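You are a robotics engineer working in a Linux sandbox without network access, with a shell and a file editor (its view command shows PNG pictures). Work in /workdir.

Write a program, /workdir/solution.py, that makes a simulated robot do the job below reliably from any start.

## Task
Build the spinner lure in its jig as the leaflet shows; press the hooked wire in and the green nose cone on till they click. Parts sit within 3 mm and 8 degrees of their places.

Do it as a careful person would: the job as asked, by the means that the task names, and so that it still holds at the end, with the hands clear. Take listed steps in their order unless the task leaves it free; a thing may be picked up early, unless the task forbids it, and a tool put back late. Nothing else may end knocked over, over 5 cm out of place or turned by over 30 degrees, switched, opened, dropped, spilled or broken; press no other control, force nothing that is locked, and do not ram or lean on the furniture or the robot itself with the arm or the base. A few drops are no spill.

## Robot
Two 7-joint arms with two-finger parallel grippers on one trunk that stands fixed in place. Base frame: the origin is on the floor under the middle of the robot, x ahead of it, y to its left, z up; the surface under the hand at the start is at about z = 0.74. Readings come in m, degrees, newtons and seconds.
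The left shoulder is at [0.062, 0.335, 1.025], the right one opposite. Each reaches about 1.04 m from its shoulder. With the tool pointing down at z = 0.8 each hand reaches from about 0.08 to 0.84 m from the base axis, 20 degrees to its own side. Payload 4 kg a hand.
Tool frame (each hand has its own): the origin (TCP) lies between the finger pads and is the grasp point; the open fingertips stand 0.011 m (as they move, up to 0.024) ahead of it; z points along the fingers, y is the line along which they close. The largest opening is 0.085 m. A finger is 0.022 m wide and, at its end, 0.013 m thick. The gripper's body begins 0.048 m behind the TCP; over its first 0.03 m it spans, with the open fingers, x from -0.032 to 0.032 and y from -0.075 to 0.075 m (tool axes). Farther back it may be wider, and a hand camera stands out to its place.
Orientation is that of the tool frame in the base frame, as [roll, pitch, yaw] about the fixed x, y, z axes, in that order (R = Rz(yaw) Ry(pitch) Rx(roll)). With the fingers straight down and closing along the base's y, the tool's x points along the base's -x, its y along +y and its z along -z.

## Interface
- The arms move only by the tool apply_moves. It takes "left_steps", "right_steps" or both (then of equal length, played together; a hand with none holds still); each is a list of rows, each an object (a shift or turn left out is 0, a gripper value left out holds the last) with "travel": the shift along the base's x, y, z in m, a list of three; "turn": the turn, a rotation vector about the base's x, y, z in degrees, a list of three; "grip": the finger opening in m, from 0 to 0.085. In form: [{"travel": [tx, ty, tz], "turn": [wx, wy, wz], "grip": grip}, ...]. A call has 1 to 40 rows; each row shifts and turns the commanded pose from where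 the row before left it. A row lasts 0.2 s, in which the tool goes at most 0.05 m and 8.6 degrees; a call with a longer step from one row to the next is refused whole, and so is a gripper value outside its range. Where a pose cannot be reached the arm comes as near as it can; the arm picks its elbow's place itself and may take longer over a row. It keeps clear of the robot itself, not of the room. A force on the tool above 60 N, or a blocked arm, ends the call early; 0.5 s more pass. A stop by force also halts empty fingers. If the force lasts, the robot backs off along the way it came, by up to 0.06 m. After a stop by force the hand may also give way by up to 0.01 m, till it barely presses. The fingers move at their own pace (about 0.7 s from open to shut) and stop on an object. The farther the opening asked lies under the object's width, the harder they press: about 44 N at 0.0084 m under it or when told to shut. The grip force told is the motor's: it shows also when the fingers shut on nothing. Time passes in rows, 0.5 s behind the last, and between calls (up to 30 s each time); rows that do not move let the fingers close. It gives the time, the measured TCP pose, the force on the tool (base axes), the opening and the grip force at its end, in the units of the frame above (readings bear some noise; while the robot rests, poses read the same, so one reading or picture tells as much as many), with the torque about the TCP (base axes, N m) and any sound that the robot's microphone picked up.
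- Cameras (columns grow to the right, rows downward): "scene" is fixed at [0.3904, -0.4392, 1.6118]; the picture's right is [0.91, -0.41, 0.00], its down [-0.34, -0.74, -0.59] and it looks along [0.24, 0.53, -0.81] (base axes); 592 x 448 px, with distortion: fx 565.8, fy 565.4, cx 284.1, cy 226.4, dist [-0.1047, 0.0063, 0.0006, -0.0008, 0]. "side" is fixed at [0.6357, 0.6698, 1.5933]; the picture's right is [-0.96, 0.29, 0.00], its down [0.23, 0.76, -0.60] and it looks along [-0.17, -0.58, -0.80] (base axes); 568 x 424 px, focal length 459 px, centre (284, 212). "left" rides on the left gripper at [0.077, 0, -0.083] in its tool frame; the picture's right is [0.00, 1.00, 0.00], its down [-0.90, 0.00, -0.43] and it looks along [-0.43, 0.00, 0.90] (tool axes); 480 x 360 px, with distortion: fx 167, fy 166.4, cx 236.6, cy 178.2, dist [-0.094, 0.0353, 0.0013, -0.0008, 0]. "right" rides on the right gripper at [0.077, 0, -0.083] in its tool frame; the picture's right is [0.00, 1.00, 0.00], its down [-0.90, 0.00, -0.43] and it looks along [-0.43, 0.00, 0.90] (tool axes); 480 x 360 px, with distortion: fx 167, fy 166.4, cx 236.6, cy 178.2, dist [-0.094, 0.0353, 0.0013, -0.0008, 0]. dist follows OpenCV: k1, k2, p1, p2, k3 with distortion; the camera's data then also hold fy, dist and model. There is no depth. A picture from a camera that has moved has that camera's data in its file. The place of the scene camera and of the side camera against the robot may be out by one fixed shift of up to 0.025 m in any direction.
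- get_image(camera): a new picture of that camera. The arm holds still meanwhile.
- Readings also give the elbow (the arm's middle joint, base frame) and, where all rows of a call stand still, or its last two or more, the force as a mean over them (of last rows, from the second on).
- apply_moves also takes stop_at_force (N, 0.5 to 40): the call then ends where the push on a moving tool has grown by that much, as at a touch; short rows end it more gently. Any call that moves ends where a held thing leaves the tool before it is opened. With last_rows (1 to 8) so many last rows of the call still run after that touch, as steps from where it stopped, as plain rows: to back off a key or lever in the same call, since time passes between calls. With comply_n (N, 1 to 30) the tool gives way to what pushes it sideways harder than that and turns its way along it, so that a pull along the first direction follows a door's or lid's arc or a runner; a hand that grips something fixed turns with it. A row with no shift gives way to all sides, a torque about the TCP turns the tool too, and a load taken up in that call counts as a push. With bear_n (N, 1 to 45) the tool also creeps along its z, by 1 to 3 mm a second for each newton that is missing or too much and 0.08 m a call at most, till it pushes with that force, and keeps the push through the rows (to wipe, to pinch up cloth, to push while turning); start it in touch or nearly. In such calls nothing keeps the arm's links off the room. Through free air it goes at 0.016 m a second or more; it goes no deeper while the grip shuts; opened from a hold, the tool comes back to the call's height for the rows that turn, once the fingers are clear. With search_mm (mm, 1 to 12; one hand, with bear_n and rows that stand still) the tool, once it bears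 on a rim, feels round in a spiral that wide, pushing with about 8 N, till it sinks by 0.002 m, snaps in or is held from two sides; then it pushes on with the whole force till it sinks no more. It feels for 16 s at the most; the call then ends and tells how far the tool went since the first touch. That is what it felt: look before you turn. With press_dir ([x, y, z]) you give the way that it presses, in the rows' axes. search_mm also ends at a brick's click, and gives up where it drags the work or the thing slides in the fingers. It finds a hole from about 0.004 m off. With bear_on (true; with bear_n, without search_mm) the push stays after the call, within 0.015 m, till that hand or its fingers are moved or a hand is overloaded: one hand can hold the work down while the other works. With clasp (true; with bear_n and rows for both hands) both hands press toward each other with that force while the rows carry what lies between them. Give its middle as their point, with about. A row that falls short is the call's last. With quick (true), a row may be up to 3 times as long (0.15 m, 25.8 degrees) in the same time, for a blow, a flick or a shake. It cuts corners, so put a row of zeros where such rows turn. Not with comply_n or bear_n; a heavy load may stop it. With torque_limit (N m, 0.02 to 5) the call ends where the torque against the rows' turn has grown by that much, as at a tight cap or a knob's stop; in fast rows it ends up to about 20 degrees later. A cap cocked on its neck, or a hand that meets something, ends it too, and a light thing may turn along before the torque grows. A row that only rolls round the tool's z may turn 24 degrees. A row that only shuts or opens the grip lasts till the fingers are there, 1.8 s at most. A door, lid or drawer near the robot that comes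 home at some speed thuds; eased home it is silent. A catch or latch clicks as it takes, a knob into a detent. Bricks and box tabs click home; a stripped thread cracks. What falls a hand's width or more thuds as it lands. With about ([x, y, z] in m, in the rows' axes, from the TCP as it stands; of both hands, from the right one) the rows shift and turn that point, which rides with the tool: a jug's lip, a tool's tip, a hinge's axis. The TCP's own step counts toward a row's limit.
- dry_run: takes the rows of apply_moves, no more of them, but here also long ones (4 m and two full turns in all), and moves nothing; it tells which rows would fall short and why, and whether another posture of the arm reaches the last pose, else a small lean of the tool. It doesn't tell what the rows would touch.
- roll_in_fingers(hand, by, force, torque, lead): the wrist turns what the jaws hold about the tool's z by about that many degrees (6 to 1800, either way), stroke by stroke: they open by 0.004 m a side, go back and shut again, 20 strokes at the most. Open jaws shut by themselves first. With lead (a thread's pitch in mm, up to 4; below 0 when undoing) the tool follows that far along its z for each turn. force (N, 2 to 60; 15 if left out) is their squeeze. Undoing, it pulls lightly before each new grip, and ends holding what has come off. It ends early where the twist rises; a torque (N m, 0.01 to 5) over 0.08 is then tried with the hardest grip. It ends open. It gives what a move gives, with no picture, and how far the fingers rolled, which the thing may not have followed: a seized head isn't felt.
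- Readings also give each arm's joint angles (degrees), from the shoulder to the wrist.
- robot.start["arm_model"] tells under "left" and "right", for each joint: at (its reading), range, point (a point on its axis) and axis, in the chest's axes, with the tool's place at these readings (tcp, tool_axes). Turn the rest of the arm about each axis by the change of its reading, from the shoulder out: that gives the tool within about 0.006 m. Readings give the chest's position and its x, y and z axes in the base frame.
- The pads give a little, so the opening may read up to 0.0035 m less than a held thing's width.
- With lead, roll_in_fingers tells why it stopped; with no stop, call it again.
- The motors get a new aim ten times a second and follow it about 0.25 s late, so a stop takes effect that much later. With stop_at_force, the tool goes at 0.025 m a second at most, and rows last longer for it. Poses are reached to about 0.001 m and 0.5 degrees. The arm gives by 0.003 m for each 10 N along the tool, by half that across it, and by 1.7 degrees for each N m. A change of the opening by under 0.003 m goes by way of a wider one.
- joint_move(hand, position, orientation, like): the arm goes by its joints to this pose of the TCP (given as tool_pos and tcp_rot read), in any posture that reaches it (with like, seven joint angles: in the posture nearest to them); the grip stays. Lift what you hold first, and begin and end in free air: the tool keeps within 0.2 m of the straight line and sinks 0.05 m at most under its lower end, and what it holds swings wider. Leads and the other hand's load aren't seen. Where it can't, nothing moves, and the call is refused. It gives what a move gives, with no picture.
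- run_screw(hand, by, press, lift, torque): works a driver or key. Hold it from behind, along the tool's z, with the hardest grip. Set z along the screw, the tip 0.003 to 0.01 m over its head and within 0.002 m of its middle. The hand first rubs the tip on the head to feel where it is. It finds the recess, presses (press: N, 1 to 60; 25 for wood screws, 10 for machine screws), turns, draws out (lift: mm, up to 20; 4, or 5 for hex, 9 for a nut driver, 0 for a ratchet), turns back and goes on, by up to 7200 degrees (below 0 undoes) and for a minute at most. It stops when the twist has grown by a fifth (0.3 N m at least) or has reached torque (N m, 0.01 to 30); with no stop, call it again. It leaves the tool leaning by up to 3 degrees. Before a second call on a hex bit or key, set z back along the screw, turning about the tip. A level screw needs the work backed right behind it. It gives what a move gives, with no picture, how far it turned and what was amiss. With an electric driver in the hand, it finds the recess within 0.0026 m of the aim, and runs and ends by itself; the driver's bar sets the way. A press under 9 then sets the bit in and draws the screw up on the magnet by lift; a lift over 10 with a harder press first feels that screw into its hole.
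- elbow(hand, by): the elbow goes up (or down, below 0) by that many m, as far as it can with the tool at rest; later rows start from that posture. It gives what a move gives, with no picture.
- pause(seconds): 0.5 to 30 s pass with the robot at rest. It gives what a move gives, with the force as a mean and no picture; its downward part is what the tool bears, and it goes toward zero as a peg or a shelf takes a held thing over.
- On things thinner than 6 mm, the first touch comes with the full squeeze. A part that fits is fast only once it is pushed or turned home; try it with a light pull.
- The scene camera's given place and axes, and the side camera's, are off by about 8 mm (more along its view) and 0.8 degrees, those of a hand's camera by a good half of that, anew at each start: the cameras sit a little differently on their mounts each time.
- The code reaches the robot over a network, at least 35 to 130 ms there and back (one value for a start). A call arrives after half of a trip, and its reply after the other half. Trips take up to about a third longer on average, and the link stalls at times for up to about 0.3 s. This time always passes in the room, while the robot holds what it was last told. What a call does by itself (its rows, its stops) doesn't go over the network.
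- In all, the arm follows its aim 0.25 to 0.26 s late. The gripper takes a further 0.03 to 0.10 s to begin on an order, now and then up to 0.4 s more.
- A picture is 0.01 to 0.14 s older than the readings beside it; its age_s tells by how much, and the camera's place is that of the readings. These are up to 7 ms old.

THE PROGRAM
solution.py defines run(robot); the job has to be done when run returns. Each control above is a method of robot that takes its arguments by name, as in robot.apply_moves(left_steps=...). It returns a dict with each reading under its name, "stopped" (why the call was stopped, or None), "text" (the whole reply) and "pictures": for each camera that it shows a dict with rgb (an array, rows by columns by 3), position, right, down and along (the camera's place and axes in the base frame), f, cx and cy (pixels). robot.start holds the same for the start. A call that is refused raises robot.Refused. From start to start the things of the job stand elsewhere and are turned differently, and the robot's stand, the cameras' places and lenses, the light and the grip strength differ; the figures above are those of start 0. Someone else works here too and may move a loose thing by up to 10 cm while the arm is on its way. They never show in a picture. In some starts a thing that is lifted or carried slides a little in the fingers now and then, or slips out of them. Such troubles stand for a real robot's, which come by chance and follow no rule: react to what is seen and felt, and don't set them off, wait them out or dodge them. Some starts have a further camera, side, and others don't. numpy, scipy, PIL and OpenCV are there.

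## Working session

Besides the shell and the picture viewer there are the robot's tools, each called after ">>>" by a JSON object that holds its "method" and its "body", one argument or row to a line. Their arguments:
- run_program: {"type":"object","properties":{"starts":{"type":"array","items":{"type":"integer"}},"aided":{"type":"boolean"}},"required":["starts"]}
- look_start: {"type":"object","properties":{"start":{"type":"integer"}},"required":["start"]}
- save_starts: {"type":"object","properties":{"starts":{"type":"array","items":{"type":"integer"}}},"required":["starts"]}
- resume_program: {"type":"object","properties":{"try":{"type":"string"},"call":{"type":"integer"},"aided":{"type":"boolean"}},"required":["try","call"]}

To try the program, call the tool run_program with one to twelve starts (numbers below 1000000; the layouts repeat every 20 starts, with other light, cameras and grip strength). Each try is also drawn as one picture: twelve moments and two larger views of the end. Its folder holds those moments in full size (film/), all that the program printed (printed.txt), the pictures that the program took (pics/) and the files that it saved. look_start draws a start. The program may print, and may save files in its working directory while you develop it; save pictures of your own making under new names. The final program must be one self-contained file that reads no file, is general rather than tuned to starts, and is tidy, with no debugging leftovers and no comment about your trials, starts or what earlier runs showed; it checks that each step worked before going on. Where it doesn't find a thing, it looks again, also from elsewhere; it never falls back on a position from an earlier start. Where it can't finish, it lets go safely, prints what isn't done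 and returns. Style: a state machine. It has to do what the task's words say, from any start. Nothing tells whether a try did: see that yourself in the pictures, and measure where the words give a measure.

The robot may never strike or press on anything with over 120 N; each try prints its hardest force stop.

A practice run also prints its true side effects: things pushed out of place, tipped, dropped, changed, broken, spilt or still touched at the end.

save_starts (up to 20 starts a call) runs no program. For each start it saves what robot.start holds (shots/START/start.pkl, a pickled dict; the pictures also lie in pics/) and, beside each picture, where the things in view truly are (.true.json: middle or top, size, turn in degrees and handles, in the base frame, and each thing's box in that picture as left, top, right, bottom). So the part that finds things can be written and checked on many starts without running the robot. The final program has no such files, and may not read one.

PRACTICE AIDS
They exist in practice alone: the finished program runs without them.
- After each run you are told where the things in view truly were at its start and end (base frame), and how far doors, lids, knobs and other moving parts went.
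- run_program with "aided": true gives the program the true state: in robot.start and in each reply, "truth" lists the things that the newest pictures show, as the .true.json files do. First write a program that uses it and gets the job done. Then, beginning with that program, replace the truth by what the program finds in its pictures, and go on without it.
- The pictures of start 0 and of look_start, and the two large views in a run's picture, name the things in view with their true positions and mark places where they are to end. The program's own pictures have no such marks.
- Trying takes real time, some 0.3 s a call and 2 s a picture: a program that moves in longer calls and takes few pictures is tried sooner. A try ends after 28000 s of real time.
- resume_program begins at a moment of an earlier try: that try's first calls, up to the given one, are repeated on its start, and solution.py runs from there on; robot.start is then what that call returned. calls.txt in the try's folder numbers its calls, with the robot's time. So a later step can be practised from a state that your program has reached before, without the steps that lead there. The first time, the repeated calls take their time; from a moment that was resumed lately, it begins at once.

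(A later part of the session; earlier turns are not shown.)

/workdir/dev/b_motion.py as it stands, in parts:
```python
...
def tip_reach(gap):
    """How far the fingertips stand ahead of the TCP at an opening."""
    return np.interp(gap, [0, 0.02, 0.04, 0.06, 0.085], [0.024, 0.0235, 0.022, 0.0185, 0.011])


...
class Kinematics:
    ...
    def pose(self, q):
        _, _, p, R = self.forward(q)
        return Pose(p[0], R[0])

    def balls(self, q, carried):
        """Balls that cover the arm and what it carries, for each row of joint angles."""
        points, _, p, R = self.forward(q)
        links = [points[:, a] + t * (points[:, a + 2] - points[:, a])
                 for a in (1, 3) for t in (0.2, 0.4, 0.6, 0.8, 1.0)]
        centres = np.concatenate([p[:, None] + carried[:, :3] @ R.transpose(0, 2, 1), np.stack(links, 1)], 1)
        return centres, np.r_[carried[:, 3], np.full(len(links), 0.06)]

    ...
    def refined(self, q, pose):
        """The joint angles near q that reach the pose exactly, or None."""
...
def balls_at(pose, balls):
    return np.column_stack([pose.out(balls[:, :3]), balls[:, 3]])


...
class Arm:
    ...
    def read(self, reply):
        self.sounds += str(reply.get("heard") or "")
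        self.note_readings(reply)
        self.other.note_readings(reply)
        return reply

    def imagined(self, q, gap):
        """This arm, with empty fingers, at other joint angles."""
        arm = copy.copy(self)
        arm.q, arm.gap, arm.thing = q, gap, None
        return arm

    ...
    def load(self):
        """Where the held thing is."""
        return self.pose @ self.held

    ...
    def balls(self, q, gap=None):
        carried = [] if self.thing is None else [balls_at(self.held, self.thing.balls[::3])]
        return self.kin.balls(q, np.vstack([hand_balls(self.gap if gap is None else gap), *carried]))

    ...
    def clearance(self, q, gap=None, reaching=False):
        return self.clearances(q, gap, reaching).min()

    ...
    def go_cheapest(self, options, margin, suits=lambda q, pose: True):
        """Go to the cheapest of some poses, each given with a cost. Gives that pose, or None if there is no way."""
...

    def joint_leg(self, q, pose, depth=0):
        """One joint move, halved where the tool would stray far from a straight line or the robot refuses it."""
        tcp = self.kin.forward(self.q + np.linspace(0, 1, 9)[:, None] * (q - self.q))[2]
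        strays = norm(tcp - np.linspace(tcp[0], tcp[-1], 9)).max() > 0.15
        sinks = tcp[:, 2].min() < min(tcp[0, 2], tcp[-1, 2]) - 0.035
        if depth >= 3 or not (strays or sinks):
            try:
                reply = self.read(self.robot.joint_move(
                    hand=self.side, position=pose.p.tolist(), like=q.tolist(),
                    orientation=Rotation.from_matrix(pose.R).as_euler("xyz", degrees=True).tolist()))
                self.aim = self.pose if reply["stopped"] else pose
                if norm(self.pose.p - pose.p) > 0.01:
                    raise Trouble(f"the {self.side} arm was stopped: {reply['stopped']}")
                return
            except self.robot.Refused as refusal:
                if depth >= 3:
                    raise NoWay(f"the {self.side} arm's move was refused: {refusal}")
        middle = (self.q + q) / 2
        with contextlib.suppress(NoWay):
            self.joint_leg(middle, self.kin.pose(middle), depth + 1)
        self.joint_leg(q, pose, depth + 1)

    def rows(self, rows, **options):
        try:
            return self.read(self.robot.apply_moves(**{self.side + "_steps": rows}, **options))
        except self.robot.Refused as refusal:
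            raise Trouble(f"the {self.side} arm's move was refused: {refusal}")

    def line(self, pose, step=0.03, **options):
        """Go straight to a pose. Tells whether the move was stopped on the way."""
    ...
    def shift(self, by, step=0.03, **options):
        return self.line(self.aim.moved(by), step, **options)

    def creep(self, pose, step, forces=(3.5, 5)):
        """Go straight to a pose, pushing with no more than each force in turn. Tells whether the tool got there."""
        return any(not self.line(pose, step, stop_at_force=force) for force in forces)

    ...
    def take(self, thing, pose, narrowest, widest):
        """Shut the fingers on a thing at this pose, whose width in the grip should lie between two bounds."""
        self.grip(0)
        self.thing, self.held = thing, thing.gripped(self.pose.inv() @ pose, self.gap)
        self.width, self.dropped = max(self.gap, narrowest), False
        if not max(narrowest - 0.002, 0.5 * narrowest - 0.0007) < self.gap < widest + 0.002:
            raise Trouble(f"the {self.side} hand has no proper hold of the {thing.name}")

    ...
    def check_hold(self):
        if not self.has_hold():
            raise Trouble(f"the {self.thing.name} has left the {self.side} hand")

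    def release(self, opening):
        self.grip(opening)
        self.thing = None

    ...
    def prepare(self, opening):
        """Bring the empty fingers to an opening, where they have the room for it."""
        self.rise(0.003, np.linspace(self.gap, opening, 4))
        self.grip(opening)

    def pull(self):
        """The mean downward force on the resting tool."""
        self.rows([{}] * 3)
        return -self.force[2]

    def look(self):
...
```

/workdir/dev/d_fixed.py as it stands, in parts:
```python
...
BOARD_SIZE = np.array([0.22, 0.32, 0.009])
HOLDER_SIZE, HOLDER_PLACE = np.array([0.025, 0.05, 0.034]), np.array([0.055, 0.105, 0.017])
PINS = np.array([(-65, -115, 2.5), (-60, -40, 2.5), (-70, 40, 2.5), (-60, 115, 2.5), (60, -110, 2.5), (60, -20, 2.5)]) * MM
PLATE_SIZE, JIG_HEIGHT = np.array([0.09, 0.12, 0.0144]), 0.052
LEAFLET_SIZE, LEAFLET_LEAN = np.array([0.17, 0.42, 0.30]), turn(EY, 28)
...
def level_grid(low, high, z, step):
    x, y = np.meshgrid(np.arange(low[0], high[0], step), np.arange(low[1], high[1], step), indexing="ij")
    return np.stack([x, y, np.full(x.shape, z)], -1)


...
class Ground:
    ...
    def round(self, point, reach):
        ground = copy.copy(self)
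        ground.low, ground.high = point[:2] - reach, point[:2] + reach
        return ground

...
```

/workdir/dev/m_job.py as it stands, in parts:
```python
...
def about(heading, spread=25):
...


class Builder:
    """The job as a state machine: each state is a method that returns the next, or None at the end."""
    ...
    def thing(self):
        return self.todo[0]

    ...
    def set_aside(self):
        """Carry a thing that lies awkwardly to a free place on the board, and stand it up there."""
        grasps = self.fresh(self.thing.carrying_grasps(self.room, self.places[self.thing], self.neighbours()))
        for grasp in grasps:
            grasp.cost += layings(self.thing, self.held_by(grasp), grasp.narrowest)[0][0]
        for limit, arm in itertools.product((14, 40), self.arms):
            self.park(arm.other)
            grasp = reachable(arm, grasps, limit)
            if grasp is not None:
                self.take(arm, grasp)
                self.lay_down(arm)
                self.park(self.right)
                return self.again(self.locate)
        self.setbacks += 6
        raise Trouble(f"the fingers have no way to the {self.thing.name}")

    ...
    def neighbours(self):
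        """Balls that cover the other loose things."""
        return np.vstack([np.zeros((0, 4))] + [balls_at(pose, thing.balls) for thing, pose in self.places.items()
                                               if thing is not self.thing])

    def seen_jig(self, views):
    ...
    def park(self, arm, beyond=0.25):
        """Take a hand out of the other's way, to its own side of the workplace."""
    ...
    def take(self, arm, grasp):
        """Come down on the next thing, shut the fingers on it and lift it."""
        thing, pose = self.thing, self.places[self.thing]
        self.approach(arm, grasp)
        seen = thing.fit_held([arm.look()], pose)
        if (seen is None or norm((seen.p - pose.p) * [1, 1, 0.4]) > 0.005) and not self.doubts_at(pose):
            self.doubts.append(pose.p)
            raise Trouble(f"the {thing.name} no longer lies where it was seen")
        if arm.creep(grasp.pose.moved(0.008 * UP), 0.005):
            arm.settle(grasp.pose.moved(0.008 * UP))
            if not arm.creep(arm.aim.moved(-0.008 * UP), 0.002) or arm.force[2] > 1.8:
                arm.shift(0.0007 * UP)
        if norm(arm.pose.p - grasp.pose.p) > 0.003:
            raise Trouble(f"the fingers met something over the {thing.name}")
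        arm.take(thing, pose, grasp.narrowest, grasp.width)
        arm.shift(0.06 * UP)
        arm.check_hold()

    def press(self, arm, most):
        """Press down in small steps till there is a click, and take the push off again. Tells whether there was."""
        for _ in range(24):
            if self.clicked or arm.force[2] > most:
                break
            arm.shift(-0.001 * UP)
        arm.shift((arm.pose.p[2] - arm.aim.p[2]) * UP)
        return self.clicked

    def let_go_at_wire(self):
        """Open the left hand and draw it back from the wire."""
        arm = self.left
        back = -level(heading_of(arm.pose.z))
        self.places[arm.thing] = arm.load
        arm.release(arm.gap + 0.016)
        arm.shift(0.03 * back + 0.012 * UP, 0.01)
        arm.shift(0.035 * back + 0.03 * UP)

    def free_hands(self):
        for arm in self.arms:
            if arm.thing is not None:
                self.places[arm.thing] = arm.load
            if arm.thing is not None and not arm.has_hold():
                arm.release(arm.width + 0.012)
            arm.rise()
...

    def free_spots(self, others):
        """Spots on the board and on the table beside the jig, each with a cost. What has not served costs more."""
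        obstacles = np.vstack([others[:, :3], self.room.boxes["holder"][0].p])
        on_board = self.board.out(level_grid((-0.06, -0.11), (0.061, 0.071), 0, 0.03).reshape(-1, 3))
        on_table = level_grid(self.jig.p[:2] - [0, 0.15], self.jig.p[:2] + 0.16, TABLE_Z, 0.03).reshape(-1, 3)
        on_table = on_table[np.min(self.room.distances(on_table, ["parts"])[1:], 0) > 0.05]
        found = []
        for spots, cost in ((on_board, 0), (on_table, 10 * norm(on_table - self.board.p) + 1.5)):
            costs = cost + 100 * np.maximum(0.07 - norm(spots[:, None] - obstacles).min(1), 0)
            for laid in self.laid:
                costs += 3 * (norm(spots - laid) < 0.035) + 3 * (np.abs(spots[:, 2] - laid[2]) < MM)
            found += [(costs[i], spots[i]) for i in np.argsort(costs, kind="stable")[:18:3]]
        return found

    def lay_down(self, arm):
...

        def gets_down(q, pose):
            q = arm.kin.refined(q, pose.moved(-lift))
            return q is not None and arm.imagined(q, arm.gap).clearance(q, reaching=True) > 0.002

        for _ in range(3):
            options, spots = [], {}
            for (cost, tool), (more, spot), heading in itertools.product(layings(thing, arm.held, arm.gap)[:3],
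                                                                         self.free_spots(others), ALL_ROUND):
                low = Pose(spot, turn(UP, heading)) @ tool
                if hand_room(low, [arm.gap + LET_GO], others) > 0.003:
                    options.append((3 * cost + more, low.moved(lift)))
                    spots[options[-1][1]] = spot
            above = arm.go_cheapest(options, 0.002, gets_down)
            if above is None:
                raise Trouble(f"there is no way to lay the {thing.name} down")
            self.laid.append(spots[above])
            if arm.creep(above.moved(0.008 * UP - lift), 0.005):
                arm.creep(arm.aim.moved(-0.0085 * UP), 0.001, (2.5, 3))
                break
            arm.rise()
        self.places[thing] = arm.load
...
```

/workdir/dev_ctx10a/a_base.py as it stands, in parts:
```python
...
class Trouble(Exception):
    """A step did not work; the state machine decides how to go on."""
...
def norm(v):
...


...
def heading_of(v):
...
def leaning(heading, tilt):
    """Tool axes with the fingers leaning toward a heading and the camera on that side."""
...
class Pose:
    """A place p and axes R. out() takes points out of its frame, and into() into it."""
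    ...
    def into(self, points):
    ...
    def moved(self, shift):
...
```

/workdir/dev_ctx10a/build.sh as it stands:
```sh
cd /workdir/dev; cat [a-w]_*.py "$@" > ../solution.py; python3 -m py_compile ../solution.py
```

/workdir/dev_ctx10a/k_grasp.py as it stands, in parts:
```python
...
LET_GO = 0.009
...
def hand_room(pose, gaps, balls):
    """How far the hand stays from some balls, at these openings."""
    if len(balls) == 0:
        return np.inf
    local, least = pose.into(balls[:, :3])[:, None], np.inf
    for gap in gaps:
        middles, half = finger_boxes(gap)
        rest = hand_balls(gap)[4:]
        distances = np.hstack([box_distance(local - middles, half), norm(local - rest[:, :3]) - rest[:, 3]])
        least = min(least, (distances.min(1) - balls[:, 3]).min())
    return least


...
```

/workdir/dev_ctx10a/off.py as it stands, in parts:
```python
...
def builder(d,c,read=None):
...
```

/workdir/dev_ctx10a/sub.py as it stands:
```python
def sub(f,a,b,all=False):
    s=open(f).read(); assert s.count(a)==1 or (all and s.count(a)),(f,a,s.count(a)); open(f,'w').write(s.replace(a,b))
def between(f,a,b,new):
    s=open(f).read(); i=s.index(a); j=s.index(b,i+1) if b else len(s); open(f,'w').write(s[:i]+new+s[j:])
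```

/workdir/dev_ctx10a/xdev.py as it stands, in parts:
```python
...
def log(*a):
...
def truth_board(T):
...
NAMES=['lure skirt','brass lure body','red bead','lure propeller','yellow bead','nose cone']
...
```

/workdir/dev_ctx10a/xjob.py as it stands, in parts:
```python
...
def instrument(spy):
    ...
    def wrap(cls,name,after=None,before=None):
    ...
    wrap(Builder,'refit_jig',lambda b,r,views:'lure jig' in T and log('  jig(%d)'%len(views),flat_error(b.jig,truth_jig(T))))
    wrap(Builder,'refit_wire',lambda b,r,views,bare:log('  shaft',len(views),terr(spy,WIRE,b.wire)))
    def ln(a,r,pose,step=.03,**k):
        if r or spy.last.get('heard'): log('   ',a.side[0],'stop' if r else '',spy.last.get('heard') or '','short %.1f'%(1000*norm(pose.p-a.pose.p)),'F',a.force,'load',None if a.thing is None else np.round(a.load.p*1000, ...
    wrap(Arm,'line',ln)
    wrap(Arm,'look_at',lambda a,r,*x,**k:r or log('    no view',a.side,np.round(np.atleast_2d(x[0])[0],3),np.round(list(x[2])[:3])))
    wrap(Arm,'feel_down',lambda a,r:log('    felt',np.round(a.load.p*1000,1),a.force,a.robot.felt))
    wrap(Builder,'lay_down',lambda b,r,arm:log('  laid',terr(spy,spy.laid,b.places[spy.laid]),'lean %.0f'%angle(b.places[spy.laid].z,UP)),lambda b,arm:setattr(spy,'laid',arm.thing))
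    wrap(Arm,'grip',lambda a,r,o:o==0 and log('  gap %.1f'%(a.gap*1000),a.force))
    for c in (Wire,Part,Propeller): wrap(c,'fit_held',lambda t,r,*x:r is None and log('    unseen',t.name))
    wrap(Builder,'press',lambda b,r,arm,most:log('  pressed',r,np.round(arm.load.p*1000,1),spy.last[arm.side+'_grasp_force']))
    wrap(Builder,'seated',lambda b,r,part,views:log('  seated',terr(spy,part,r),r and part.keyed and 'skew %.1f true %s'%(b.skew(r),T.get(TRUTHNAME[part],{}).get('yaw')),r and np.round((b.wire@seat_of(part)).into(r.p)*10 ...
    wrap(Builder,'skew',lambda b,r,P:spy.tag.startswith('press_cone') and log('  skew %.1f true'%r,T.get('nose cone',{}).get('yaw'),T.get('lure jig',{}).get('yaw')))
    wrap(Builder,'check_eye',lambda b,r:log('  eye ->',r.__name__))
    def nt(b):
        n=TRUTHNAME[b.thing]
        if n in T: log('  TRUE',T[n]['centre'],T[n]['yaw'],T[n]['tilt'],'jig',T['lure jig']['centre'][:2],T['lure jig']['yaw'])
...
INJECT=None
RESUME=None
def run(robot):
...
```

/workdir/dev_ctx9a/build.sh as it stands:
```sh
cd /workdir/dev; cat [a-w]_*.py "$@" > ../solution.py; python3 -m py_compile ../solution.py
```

View /tmp/a.png

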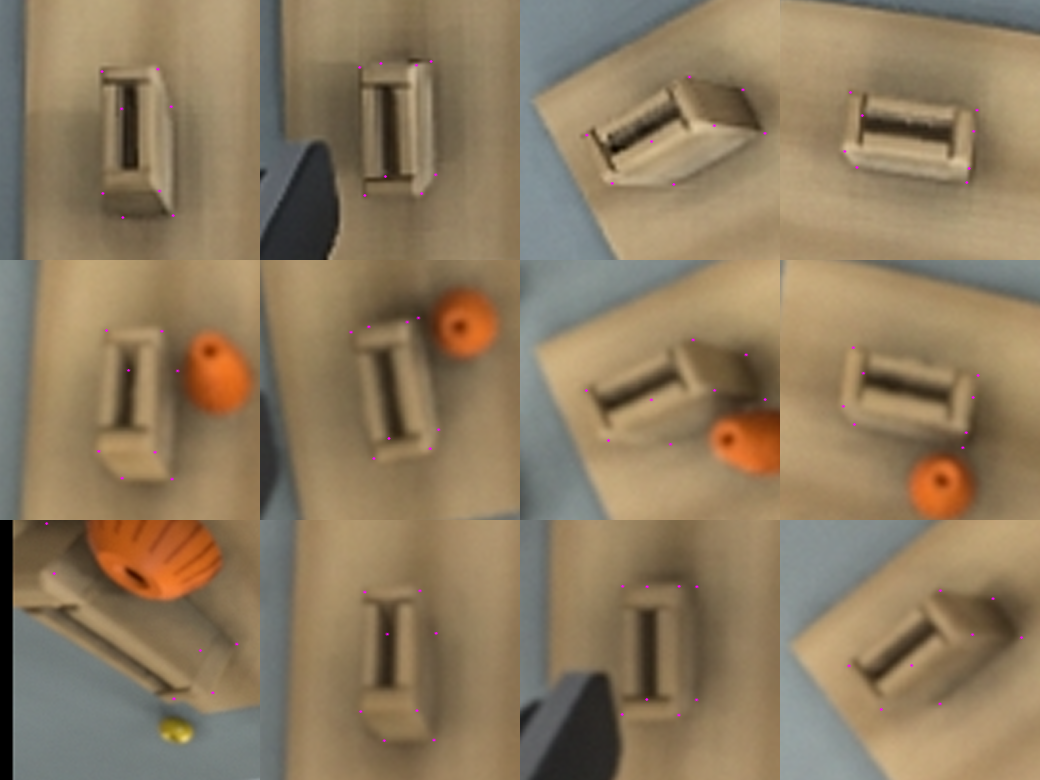

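```bash
cd /workdir/dev; cat > /tmp/ed2.py <<'EOF'
exec(open('/workdir/dev/sub.py').read())
sub('d_fixed.py','np.array([0.025, 0.05, 0.034]), np.array([0.055, 0.105, 0.017])','np.array([0.02, 0.046, 0.034]), np.array([0.06, 0.101, 0.017])')
sub('d_fixed.py','''PINS = np.array([(-65, -115, 2.5), (-60, -40, 2.5), (-70, 40, 2.5), (-60, 115, 2.5), (60, -110, 2.5), (60, -20, 2.5)]) * MM
''','''PINS = MM * np.array([(x, y, 2.5, 2) for x, y in ((-65, -115), (-60, -40), (-70, 40), (-60, 115), (60, -110), (60, -20))])
''')
sub('m_job.py','''        """Balls that cover the other loose things."""
        return np.vstack([np.zeros((0, 4))] + [balls_at(pose, thing.balls) for thing, pose in self.places.items()
                                               if thing is not self.thing])
''','''        """Balls that cover the other loose things and the board's pins."""
        return np.vstack([balls_at(self.board, PINS)] + [
            balls_at(pose, thing.balls) for thing, pose in self.places.items() if thing is not self.thing])
''')
sub('k_grasp.py','''    if len(balls) == 0:
        return np.inf
    local, least''','''    local, least''')
sub('m_job.py','''        arm.take(thing, pose, grasp.narrowest, grasp.width)
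        arm.shift(0.06 * UP)
        arm.check_hold()
''','''        arm.take(thing, pose, grasp.narrowest, grasp.width)
        arm.shift(0.005 * UP)
        if arm.pull() > 1.8:
            self.pull_free(arm)
        arm.shift(0.055 * UP)
        arm.check_hold()

    def pull_free(self, arm):
        """Pull the gripped thing off a pin that it sticks on, while the other hand's fingers hold the board down."""
        helper, others, lift, options = arm.other, self.neighbours(), 0.04 * UP, []
        arm.shift(-0.005 * UP)
        for spot in self.board.out(level_grid((-0.06, -0.1), (0.061, 0.101), 0.004, 0.02).reshape(-1, 3)):
            way = arm.load.p - spot
            for turned, tilt in itertools.product(about(heading_of(way), 35), (-15, -30, -45, 45)):
                axes = leaning(turned + 180 * (tilt < 0), tilt)
                low = Pose(spot - tip_reach(0) * axes[:, 2], axes)
                if 0.06 < norm(way) < 0.16 and hand_room(low, [0], others) > 0.006:
                    options.append((20 * norm(spot - self.board.p) + 10 * norm(way) + abs(tilt) / 30, low.moved(lift)))
        helper.prepare(0)
        above = helper.go_cheapest(options, 0.004, helper.gets_down(lift))
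        if above is None or not helper.creep(above.moved(0.004 * UP - lift), 0.005):
            arm.release(arm.gap + LET_GO)
            raise Trouble(f"the {self.thing.name} sticks to the board, and the other hand has no way to hold that")
        helper.shift(-0.014 * UP, 0.001, stop_at_force=5)
        arm.shift(0.016 * UP, 0.001)
        helper.shift(lift)
        self.park(helper)
''')
sub('m_job.py','''        self.park(arm.other)

        def gets_down(q, pose):
            q = arm.kin.refined(q, pose.moved(-lift))
            return q is not None and arm.imagined(q, arm.gap).clearance(q, reaching=True) > 0.002

        for _''','''        self.park(arm.other)
        for _''')
sub('m_job.py','''arm.go_cheapest(options, 0.002, gets_down)''','''arm.go_cheapest(options, 0.002, arm.gets_down(lift))''')
sub('b_motion.py','''    def joint_leg(self''','''    def gets_down(self, lift):
        """A test of whether the hand can come down by a lift from a posture and a pose."""
        def test(q, pose):
            q = self.kin.refined(q, pose.moved(-lift))
            return q is not None and self.imagined(q, self.gap).clearance(q, reaching=True) > 0.002

        return test

    def joint_leg(self''')
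between('m_job.py','    def free_spots','        on_table = level_grid','''    def free_spots(self):
        """Spots on the board and on the table beside the jig, each with a cost. What has not served costs more."""
        obstacles = np.vstack([self.board.out(HOLDER_PLACE)] + [
            pose.out(thing.balls[:, :3]) for thing, pose in self.places.items() if thing is not self.thing])
        on_board = self.board.out(level_grid((-0.025, -0.11), (0.026, 0.091), 0, 0.025).reshape(-1, 3))
''')
sub('m_job.py','self.free_spots(others)','self.free_spots()')
sub('xjob.py',"""    wrap(Arm,'grip',""","""    wrap(Arm,'pull',lambda a,r:log('  pull %.1f'%r))
    wrap(Builder,'pull_free',lambda b,r,arm:log('  freed',arm.force,arm.gap,T['lure parts board']))
    wrap(Arm,'grip',""")
sub('xjob.py',"RESUME=None","RESUME=('037_start171',230)")
EOF
python3 /tmp/ed2.py; sh build.sh xdev.py xjob.py; awk 'length>120{print FILENAME": "FNR}' [a-w]_*.py; cat > /tmp/t1.py <<'EOF'
exec(open('/workdir/dev/off.py').read())
b,T=builder('037_start171',230)
print(b.board.into(b.places[b.thing].p))
for d in sorted(glob.glob('/workdir/runs/03[567]_start*')):
    fs=sorted(glob.glob(d+'/s0*.pkl'))
    if len(fs)<3: continue
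    T=pickle.load(open(fs[2],'rb'))['truth']; B=truth_board(T)
    print(d[-3:],[(n.split()[-1][:4],int(1000*norm((B.into(T[n]['centre'])-PINS[:,:3])[:,:2]).min()),T[n]['tilt']) for n in NAMES if n in T and norm((B.into(T[n]['centre'])-PINS[:,:3])[:,:2]).min()<.03])
EOF
python3 /tmp/t1.py | head -24
```

```text
d_fixed.py: 7
[-0.0691  0.033   0.0075]
140 []
141 []
142 []
143 []
144 [('bead', 12, 0)]
145 [('cone', 23, 0)]
146 []
147 []
148 []
149 []
150 [('prop', 22, 0)]
151 [('bead', 7, 4)]
152 [('bead', 19, 0)]
153 []
154 []
155 [('bead', 16, 0)]
156 []
159 []
160 []
161 []
162 []
163 []
164 [('bead', 12, 0)]
```

```bash
cd /workdir/dev; python3 - <<'EOF'
exec(open('/workdir/dev/sub.py').read())
sub('d_fixed.py','''PINS = MM * np.array([(x, y, 2.5, 2) for x, y in ((-65, -115), (-60, -40), (-70, 40), (-60, 115), (60, -110), (60, -20))])
''','''PIN_PLACES = (-65, -115), (-60, -40), (-70, 40), (-60, 115), (60, -110), (60, -20)
PINS = np.array([(x, y, 2.5, 2) for x, y in PIN_PLACES]) * MM
''')
EOF
cat > xstop.py <<'EOF'
def INJECT(spy,wrap):
    def stop(b,*a):
        log('STOP',spy.truth.get('lure parts board')); raise SystemExit
    wrap(Builder,'next_thing',stop)
EOF
sh build.sh xdev.py xjob.py; cat xinj.py
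```

```text
def INJECT(spy,wrap):
    n=int(os.getcwd().split('start')[-1]) if 'start' in os.getcwd() else 0; done=[]
    def drop(b):
        if not done: done.append(1); log('  INJECT',n%3); b.right.grip(0.014); b.right.grip(0)
    if n%3==0: wrap(Builder,'watch_slot',None,lambda b,w:drop(b))
    if n%3==1: wrap(Builder,'insert',None,lambda b:drop(b))
    if n%3==2:
        f=Arm.shift
        def g(a,by,step=.03,**k):
            if k.get('stop_at_force')==4 and a.side=='right' and not done: done.append(1); log('  INJECT 2'); a.grip(.014); a.grip(0)
            return f(a,by,step,**k)
        Arm.shift=g
    fw=fit_wire
    def fw2(*a,**k):
        r=fw(*a,**k)
        if spy.tag.startswith('check_wire'): log('  standing score %.2f'%r[1],terr(spy,WIRE,r[0]))
        return r
    globals()['fit_wire']=fw2
    nt=Builder.next_thing
    def stop(b): nt(b); return None
    Builder.next_thing=stop
```

```bash
cd /workdir/dev; cat > xstop.py <<'EOF'
def INJECT(spy,wrap):
    nt=Builder.next_thing
    def stop(b): nt(b); return None
    Builder.next_thing=stop
EOF
sh build.sh xdev.py xjob.py xstop.py
```

```text
(no output)
```

>>> {"method": "resume_program", "body": {
  "try": "037_start171",
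  "call": 230,
  "aided": true
}}

```text
start 171: the program ran to its end; ended at 559 s after 89 calls; force stops 0; side effects: none; picture: runs/041_start171/film.png
truly, at the start (base frame, m): lure skirt middle [0.593, 0.201, 0.753], turned -179.0 degrees; brass lure body middle [0.28, 0.266, 0.754], turned 154.0 degrees; red bead middle [0.351, 0.178, 0.757], turned 11.0 degrees; lure propeller middle [0.52, 0.124, 0.756], turned 168.0 degrees; yellow bead middle [0.522, -0.028, 0.748], turned 69.0 degrees; hooked wire middle [0.408, -0.016, 0.748], turned 111.0 degrees; nose cone middle [0.391, 0.055, 0.763], turned 36.0 degrees; lure parts board middle [0.42, 0.145, 0.761], turned -90.0 degrees; lure jig middle [0.41, -0.215, 0.766], turned -90.0 degrees; lure leaflet middle [0.758, 0.029, 0.873], turned -79.0 degrees; red beaded hook middle [0.509, -0.512, 0.756], turned -76.0 degrees
truly, at the end (base frame, m): lure skirt middle [0.41, -0.202, 0.837], turned 68.0 degrees; brass lure body middle [0.411, -0.202, 0.864], turned -134.0 degrees; red bead middle [0.41, -0.202, 0.886], turned -157.0 degrees; lure propeller middle [0.534, 0.189, 0.756], turned -176.0 degrees; yellow bead middle [0.522, -0.028, 0.748], turned 69.0 degrees; hooked wire middle [0.41, -0.213, 0.843], turned -90.0 degrees; nose cone middle [0.46, 0.09, 0.757], turned 114.0 degrees; lure jig middle [0.41, -0.215, 0.766], turned -90.0 degrees; blue beaded hook middle [0.412, -0.526, 0.756], turned -96.0 degrees; yellow beaded hook middle [0.327, -0.508, 0.756], turned -82.0 degrees; red beaded hook middle [0.509, -0.512, 0.756], turned -76.0 degrees; yellow rig braid middle [0.34, -0.613, 0.75]; blue rig braid middle [0.42, -0.628, 0.75]; rig parts board middle [0.42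, -0.625, 0.747], turned -90.0 degrees; red rig braid middle [0.508, -0.619, 0.75]; yellow lead weight middle [0.346, -0.697, 0.757], turned -104.0 degrees
Setback: the red bead has left the left hand.
The red bead is in place.
```

```bash
cd /workdir/runs; cut -c1-250 041*/log.txt; tail -32 041*/calls.txt | cut -c1-150
```

```text
pick:red bead c231 p0 t403 cpu1
  grasp l cost 0.0 open 34/18 head -120 tilt 38 [-7.1 -0.  19.7]
  gap 17.8 [ 0.6 -0.3  0.3]
  pull 3.4
  gap 0.0 [-0.8 -0.2  0.6]
    r stop  short 8.8 F [0.6 0.2 1.1] load None 
  freed [ 0.3 -1.4 -2.7] 0.0171 {'name': 'lure parts board', 'centre': [0.428, 0.167, 0.768], 'size': [0.32, 0.22, 0.043], 'yaw': -76.0, 'tilt': 3, 'foot_top_z': [0.74, 0.796]}
    l stop  short 5.5 F [-0.1 -0.2 -0.8] load [351.7 178.9 822.8] in row 2 (left hand): the held thing left the tool; the commanded pose is now the 
  !! the red bead has left the left hand
recover:red bead c251 p1 t446 cpu2
locate:red bead c253 p1 t451 cpu2
  places(5) red  [ 0.2 -0.1  1.3] tilt 18/14 | prop [-0.7  0.7  1.7] yaw 1 tilt 2/0 | yell [-0.2  1.1  1.2] tilt 38/45 | nose [-2.4 -0.8  0.8] tilt 88/90 yaw 6
  at [ 0.2 -0.1  1.3] tilt 18/14 locate
locate:red bead c268 p8 t477 cpu7
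  at [ 0.4 -0.2  0.8] tilt 16/14 pick
pick:red bead c276 p11 t496 cpu8
  grasp l cost 0.0 open 34/18 head 125 tilt 22 [-6.5  0.  19.1]
  gap 17.7 [-0.9  0.   0.1]
  pull 0.7
thread:red bead c290 p12 t512 cpu8
  shaft 3 [ 0.5 -0.7 -0. ] dir 0.3 tilt 0.0 roll 0
  load(3) [-0.3  0.7  0. ] tilt 0/3 moved [-2.3  0.  -2. ] [ 0.  0. -0.] gap 17.7
    felt [ 409.9 -201.2  885.8] [-0.2 -0.8  0.6] ('stopped in row 1 (left hand): it sank and bears again, or is held from two sides; the commanded pose is now th', None)
slide_down:red bead c313 p15 t553 cpu9
check:red bead c316 p15 t557 cpu9
  seated [-0.4  0.4 -0.6] tilt 0/0 False [-1.1 -0.8 -0.1]
  TRUE [0.41, -0.202, 0.886] -157.0 0 jig [0.41, -0.215] -90.0
next_thing:red bead c318 p17 t557 cpu9
END t560 calls 319 pics 17 {'apply_moves': (38, 100), 'joint_move': (33, 125), 'get_image': (17, 17)}
288 509.9 s apply_moves
289 511.0 s apply_moves
290 512.0 s apply_moves
291 514.1 s joint_move
292 517.5 s joint_move
293 520.9 s joint_move
294 524.1 s joint_move
295 525.2 s joint_move
296 527.4 s joint_move
297 528.4 s joint_move
298 529.1 s apply_moves
299 529.9 s apply_moves
300 530.6 s apply_moves
301 531.4 s apply_moves
302 532.9 s apply_moves
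303 535.5 s joint_move
304 535.6 s get_image
305 538.3 s joint_move
306 538.3 s get_image
307 538.4 s get_image
308 539.3 s apply_moves
309 540.0 s apply_moves
310 540.8 s apply_moves
311 541.5 s apply_moves
312 552.6 s apply_moves
313 553.4 s apply_moves
314 554.3 s apply_moves
315 555.7 s apply_moves
316 556.6 s apply_moves
317 556.7 s get_image
318 556.7 s get_image
319 559.5 s joint_move
```

View /workdir/runs/041_start171/film.png

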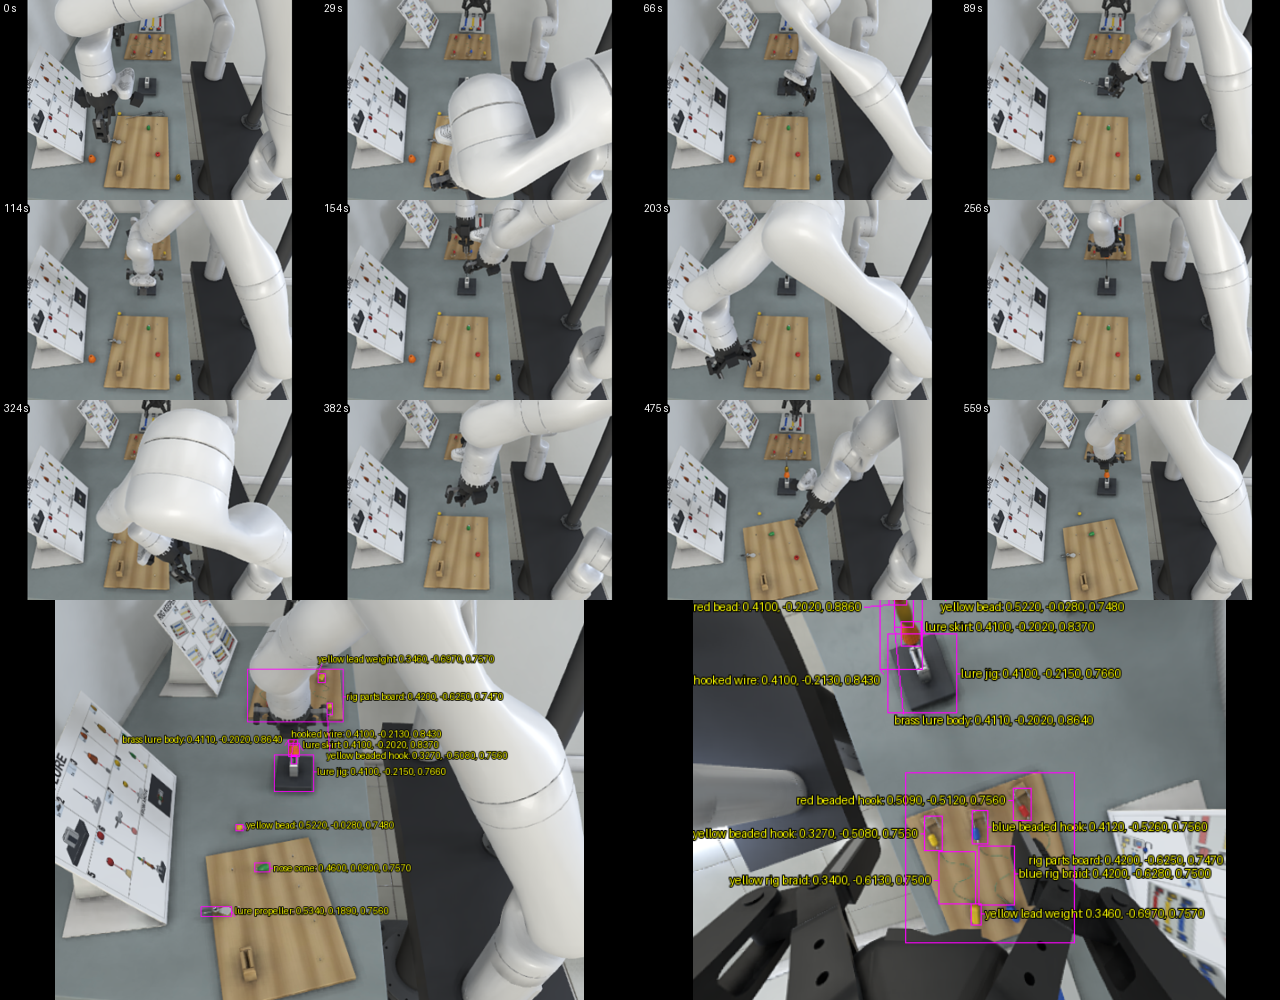

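```bash
cd /workdir/runs; sed -n 228,256p 041*/calls.txt; ls 041*/film
```

```text
228 399.0 s joint_move
229 401.6 s joint_move
230 401.6 s get_image
231 402.7 s pause
232 404.1 s apply_moves
233 406.7 s joint_move
234 408.7 s joint_move
235 408.8 s get_image
236 411.2 s apply_moves
237 412.7 s apply_moves
238 413.9 s apply_moves
239 414.6 s apply_moves
240 415.8 s apply_moves
241 416.5 s apply_moves
242 418.0 s apply_moves
243 422.6 s joint_move
244 426.7 s joint_move
245 428.9 s apply_moves
246 431.6 s apply_moves
247 435.5 s apply_moves
248 436.5 s apply_moves
249 440.9 s joint_move
250 445.0 s joint_move
251 446.2 s apply_moves
252 447.4 s apply_moves
253 450.7 s joint_move
254 452.0 s apply_moves
255 457.6 s joint_move
256 457.6 s get_image
00_0s.png
01_29s.png
02_66s.png
03_89s.png
04_114s.png
05_154s.png
06_203s.png
07_256s.png
08_324s.png
09_382s.png
10_475s.png
11_559s.png
```

```bash
cd /workdir/dev; cat > xpull.py <<'EOF'
def INJECT(spy,wrap):
    def st(a,r,*x,**k):
        if spy.on:
            t=spy.truth['lure parts board']; L,R=(a,a.other) if a.side=='left' else (a.other,a)
            log('     ',a.side[0],'L',np.round(L.pose.p*1000,1),L.force,'%.1f'%(L.gap*1000),'R',np.round(R.pose.out([0,0,.024])*1000,1),R.force,t['centre'],t['yaw'],t['tilt'],spy.truth['red bead']['centre'],spy.truth['red bead']['tilt'])
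    spy.on=False
    wrap(Arm,'rows',st)
    def on(b,a): spy.on=True
    wrap(Builder,'pull_free',None,on)
    Builder.thread=lambda b:None
    Builder.recover=lambda b:None
EOF
python3 - <<'EOF'
exec(open('/workdir/dev/sub.py').read())
sub('m_job.py','''        helper.shift(-0.014 * UP, 0.001, stop_at_force=5)
        arm.shift(0.016 * UP, 0.001)
''','''        helper.rows([{}] * 8, bear_n=12, bear_on=True, press_dir=[0, 0, -1])
        helper.aim = helper.pose
        for _ in range(8):
            arm.shift(0.003 * UP, 0.001)
            if arm.pull() < 1.8:
                break
''')
EOF
sh build.sh xdev.py xjob.py xpull.py
```

```text
(no output)
```

>>> {"method": "resume_program", "body": {
  "try": "037_start171",
  "call": 230,
  "aided": true
}}

```text
start 171: the program ran to its end; ended at 420 s after 15 calls; force stops 0; side effects: lure red is still touched; picture: runs/042_start171/film.png
truly, at the start (base frame, m): lure skirt middle [0.593, 0.201, 0.753], turned -179.0 degrees; brass lure body middle [0.28, 0.266, 0.754], turned 154.0 degrees; red bead middle [0.351, 0.178, 0.757], turned 11.0 degrees; lure propeller middle [0.52, 0.124, 0.756], turned 168.0 degrees; yellow bead middle [0.522, -0.028, 0.748], turned 69.0 degrees; hooked wire middle [0.408, -0.016, 0.748], turned 111.0 degrees; nose cone middle [0.391, 0.055, 0.763], turned 36.0 degrees; lure parts board middle [0.42, 0.145, 0.761], turned -90.0 degrees; lure jig middle [0.41, -0.215, 0.766], turned -90.0 degrees; lure leaflet middle [0.758, 0.029, 0.873], turned -79.0 degrees; red beaded hook middle [0.509, -0.512, 0.756], turned -76.0 degrees
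truly, at the end (base frame, m): lure skirt middle [0.41, -0.202, 0.837], turned 68.0 degrees; brass lure body middle [0.411, -0.202, 0.864], turned -134.0 degrees; red bead middle [0.353, 0.18, 0.816], turned 17.0 degrees; lure propeller middle [0.534, 0.148, 0.75], turned 175.0 degrees; yellow bead middle [0.522, -0.028, 0.748], turned 69.0 degrees; hooked wire middle [0.41, -0.213, 0.843], turned -90.0 degrees; nose cone middle [0.517, 0.081, 0.761], turned -131.0 degrees; lure parts board middle [0.422, 0.154, 0.796], turned -83.0 degrees; blue beaded hook middle [0.412, -0.526, 0.756], turned -96.0 degrees; yellow beaded hook middle [0.327, -0.508, 0.756], turned -82.0 degrees; red beaded hook middle [0.509, -0.512, 0.756], turned -76.0 degrees; yellow rig braid middle [0.34, -0.613, 0.75]; blue rig braid middle [0.42, -0.628, 0.75]; rig parts board middle [0.42, -0.625, 0.747], turned -90.0 degrees; red rig braid middle [0.508, -0.619, 0.75]; yellow lead weight middle [0.346, -0.697, 0.757], turned -104.0 degrees
```

```bash
cd /workdir/runs; cut -c1-250 042*/log.txt
```

```text
pick:red bead c231 p0 t403 cpu0
  grasp l cost 0.0 open 34/18 head -120 tilt 38 [-7.1 -0.  19.7]
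  gap 17.6 [ 0.5 -0.1  0.5]
  pull 1.1
END t420 calls 245 pics 1 {'apply_moves': (11, 20), 'joint_move': (2, 5), 'get_image': (1, 1)}
```

```bash
cd /workdir/dev; python3 - <<'EOF'
exec(open('/workdir/dev/sub.py').read())
sub('b_motion.py','''    def pull(self):
        """The mean downward force on the resting tool."""
        self.rows([{}] * 3)
        return -self.force[2]
''','''    def pull(self, lift):
        """Lift the load a little. Gives the force that then draws the tool down."""
        self.rows([{"travel": [0, 0, lift]}] + [{}] * 5)
        self.aim = self.aim.moved(lift * UP)
        return -self.force[2]
''')
sub('m_job.py','''        arm.shift(0.005 * UP)
        if arm.pull() > 1.8:
            self.pull_free(arm)
        arm.shift(0.055 * UP)
''','''        low = arm.aim
        if any(arm.pull(lift) > 1.8 for lift in (0.006, 0.006)):
            arm.line(low)
            self.pull_free(arm)
        arm.line(low.moved(0.06 * UP))
''')
sub('m_job.py','''        arm.shift(-0.005 * UP)
        for spot''','''        for spot''')
sub('m_job.py','''            arm.shift(0.003 * UP, 0.001)
            if arm.pull() < 1.8:
                break
''','''            if arm.pull(0.003) < -1.8:
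                break
''')
sub('xjob.py',"lambda a,r:log('  pull %.1f'%r)","lambda a,r,l:log('  pull %.1f'%r)")
EOF
sh build.sh xdev.py xjob.py xpull.py
```

```text
(no output)
```

>>> {"method": "resume_program", "body": {
  "try": "037_start171",
  "call": 230,
  "aided": true
}}

```text
start 171: the program ran to its end; ended at 455 s after 28 calls; force stops 0; side effects: none; picture: runs/043_start171/film.png
truly, at the start (base frame, m): lure skirt middle [0.593, 0.201, 0.753], turned -179.0 degrees; brass lure body middle [0.28, 0.266, 0.754], turned 154.0 degrees; red bead middle [0.351, 0.178, 0.757], turned 11.0 degrees; lure propeller middle [0.52, 0.124, 0.756], turned 168.0 degrees; yellow bead middle [0.522, -0.028, 0.748], turned 69.0 degrees; hooked wire middle [0.408, -0.016, 0.748], turned 111.0 degrees; nose cone middle [0.391, 0.055, 0.763], turned 36.0 degrees; lure parts board middle [0.42, 0.145, 0.761], turned -90.0 degrees; lure jig middle [0.41, -0.215, 0.766], turned -90.0 degrees; lure leaflet middle [0.758, 0.029, 0.873], turned -79.0 degrees; red beaded hook middle [0.509, -0.512, 0.756], turned -76.0 degrees
truly, at the end (base frame, m): lure skirt middle [0.41, -0.202, 0.837], turned 68.0 degrees; brass lure body middle [0.411, -0.202, 0.864], turned -134.0 degrees; red bead middle [0.351, 0.178, 0.756], turned 26.0 degrees; lure propeller middle [0.523, 0.146, 0.756], turned 175.0 degrees; yellow bead middle [0.522, -0.028, 0.748], turned 69.0 degrees; hooked wire middle [0.41, -0.213, 0.843], turned -90.0 degrees; nose cone middle [0.404, 0.062, 0.763], turned 43.0 degrees; lure parts board middle [0.42, 0.155, 0.761], turned -83.0 degrees; blue beaded hook middle [0.412, -0.526, 0.756], turned -96.0 degrees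; yellow beaded hook middle [0.327, -0.508, 0.756], turned -82.0 degrees; red beaded hook middle [0.509, -0.512, 0.756], turned -76.0 degrees; yellow rig braid middle [0.34, -0.613, 0.75]; rig parts board middle [0.42, -0.625, 0.747], turned -90.0 degrees; red rig braid middle [0.508, -0.619, 0.75]; yellow lead weight middle [0.346, -0.697, 0.757], turned -104.0 degrees; lure jig middle [0.41, -0.215, 0.766], turned -90.0 degrees
Setback: the red bead has left the left hand.
```

```bash
cd /workdir/runs; cut -c1-250 043*/log.txt
```

```text
pick:red bead c231 p0 t403 cpu0
  grasp l cost 0.0 open 34/18 head -120 tilt 38 [-7.1 -0.  19.7]
  gap 17.4 [-0.3  0.9  0.9]
  pull 3.0
      r L [354.6 183.9 777.9] [ 0.8 -0.5  2.8] 17.1 R [ 382.8 -457.8  977.5] [ 0.  -0.5 -0.4] [0.423, 0.153, 0.761] -84.0 0 [0.351, 0.178, 0.757] 4
  gap 0.0 [ 0.  -0.5 -0.4]
      r L [354.6 183.9 777.9] [-0.2 -0.5  2.9] 17.1 R [418.9 126.  756.3] [-0.6  0.7  0.1] [0.423, 0.153, 0.761] -84.0 0 [0.351, 0.178, 0.757] 4
      r L [354.5 183.9 777.7] [ 1.4 -0.8  1.7] 17.1 R [420.1 125.7 751.6] [-2.5 -3.1 12.5] [0.423, 0.153, 0.761] -84.0 0 [0.351, 0.178, 0.757] 4
      l L [354.6 184.3 778.4] [ 1.   1.6 -7.8] 17.1 R [420.8 126.6 751.4] [-1.2 -2.8 11.4] [0.424, 0.154, 0.761] -84.0 0 [0.352, 0.179, 0.757] 5
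  pull 7.8
      l L [354.  184.1 780.5] [-0.8  1.7 -9.8] 17.1 R [421.5 127.3 751.5] [-1.2 -2.2 12.4] [0.424, 0.155, 0.761] -83.0 0 [0.352, 0.18, 0.758] 10
  pull 9.8
      l L [353.4 183.8 783.1] [-1.   0.8 -8.8] 17.1 R [421.5 127.2 752.4] [-0.3 -2.5 10.6] [0.423, 0.154, 0.762] -83.0 0 [0.351, 0.179, 0.76] 14
  pull 8.8
      l L [353.9 183.8 786. ] [-1.   1.9 -9.9] 17.1 R [421.9 127.2 753.4] [ 0.4 -1.9 12.2] [0.424, 0.154, 0.763] -83.0 1 [0.351, 0.179, 0.762] 15
  pull 9.9
      l L [354.4 183.8 793. ] [-0.5  0.2  0.3] 0.0 R [419.6 128.6 751.4] [-1.3 -1.  11.5] [0.42, 0.155, 0.761] -83.0 0 [0.351, 0.178, 0.756] 0
  pull -0.3
      l L [354.1 183.2 795.6] [-0.4 -0.6 -0.1] 0.0 R [419.6 128.6 751.4] [-1.5 -1.3 13. ] [0.42, 0.155, 0.761] -83.0 0 [0.351, 0.178, 0.756] 0
  pull 0.1
      l L [354.7 183.3 798.1] [-0.4 -0.2 -0.1] 0.0 R [419.6 128.6 751.4] [-1.4 -0.3 11.5] [0.42, 0.155, 0.761] -83.0 0 [0.351, 0.178, 0.756] 0
  pull 0.1
      l L [354.3 183.1 800.8] [ 0.2  0.5 -0.5] 0.0 R [419.6 128.6 751.4] [-1.7 -0.3 11.7] [0.42, 0.155, 0.761] -83.0 0 [0.351, 0.178, 0.756] 0
  pull 0.5
      r L [354.4 183.1 800.7] [ 0.3 -0.1  0.3] 0.0 R [420.3 126.1 784.4] [-0.2  0.2  0.3] [0.42, 0.155, 0.761] -83.0 0 [0.351, 0.178, 0.756] 0
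  freed [-0.4 -0.6  0.7] 0.0 {'name': 'lure parts board', 'centre': [0.42, 0.155, 0.761], 'size': [0.32, 0.22, 0.043], 'yaw': -83.0, 'tilt': 0, 'foot_top_z': [0.74, 0.783]}
      l L [354.4 183.2 837.2] [-1.2  0.1  0. ] 0.0 R [ 382.7 -457.6  977.9] [-0.5 -0.3  0.5] [0.42, 0.155, 0.761] -83.0 0 [0.351, 0.178, 0.756] 0
  !! the red bead has left the left hand
END t455 calls 258 pics 1 {'apply_moves': (20, 80), 'joint_move': (6, 34), 'get_image': (1, 1)}
```

```bash
cd /workdir/dev; python3 - <<'EOF'
exec(open('/workdir/dev/sub.py').read())
sub('m_job.py','''        for _ in range(8):
            if arm.pull(0.003) < -1.8:
                break
''','''        arm.shift(0.02 * UP, 0.001)
''')
sub('xjob.py',"RESUME=('037_start171',230)","RESUME=None")
EOF
grep -n "def pull_free" -A24 m_job.py; sh build.sh xdev.py xjob.py; cp -r /workdir/dev /workdir/dev_ctx11a
```

```text
616:    def pull_free(self, arm):
617-        """Pull the gripped thing off a pin that it sticks on, while the other hand's fingers hold the board down."""
618-        helper, others, lift, options = arm.other, self.neighbours(), 0.04 * UP, []
619-        for spot in self.board.out(level_grid((-0.06, -0.1), (0.061, 0.101), 0.004, 0.02).reshape(-1, 3)):
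620-            way = arm.load.p - spot
621-            for turned, tilt in itertools.product(about(heading_of(way), 35), (-15, -30, -45, 45)):
622-                axes = leaning(turned + 180 * (tilt < 0), tilt)
623-                low = Pose(spot - tip_reach(0) * axes[:, 2], axes)
624-                if 0.06 < norm(way) < 0.16 and hand_room(low, [0], others) > 0.006:
625-                    options.append((20 * norm(spot - self.board.p) + 10 * norm(way) + abs(tilt) / 30, low.moved(lift)))
626-        helper.prepare(0)
627-        above = helper.go_cheapest(options, 0.004, helper.gets_down(lift))
628-        if above is None or not helper.creep(above.moved(0.004 * UP - lift), 0.005):
629-            arm.release(arm.gap + LET_GO)
630-            raise Trouble(f"the {self.thing.name} sticks to the board, and the other hand has no way to hold that")
631-        helper.rows([{}] * 8, bear_n=12, bear_on=True, press_dir=[0, 0, -1])
632-        helper.aim = helper.pose
633-        arm.shift(0.02 * UP, 0.001)
634-        helper.shift(lift)
635-        self.park(helper)
636-
637-    def press(self, arm, most):
638-        """Press down in small steps till there is a click, and take the push off again. Tells whether there was."""
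639-        for _ in range(24):
640-            if self.clicked or arm.force[2] > most:
```

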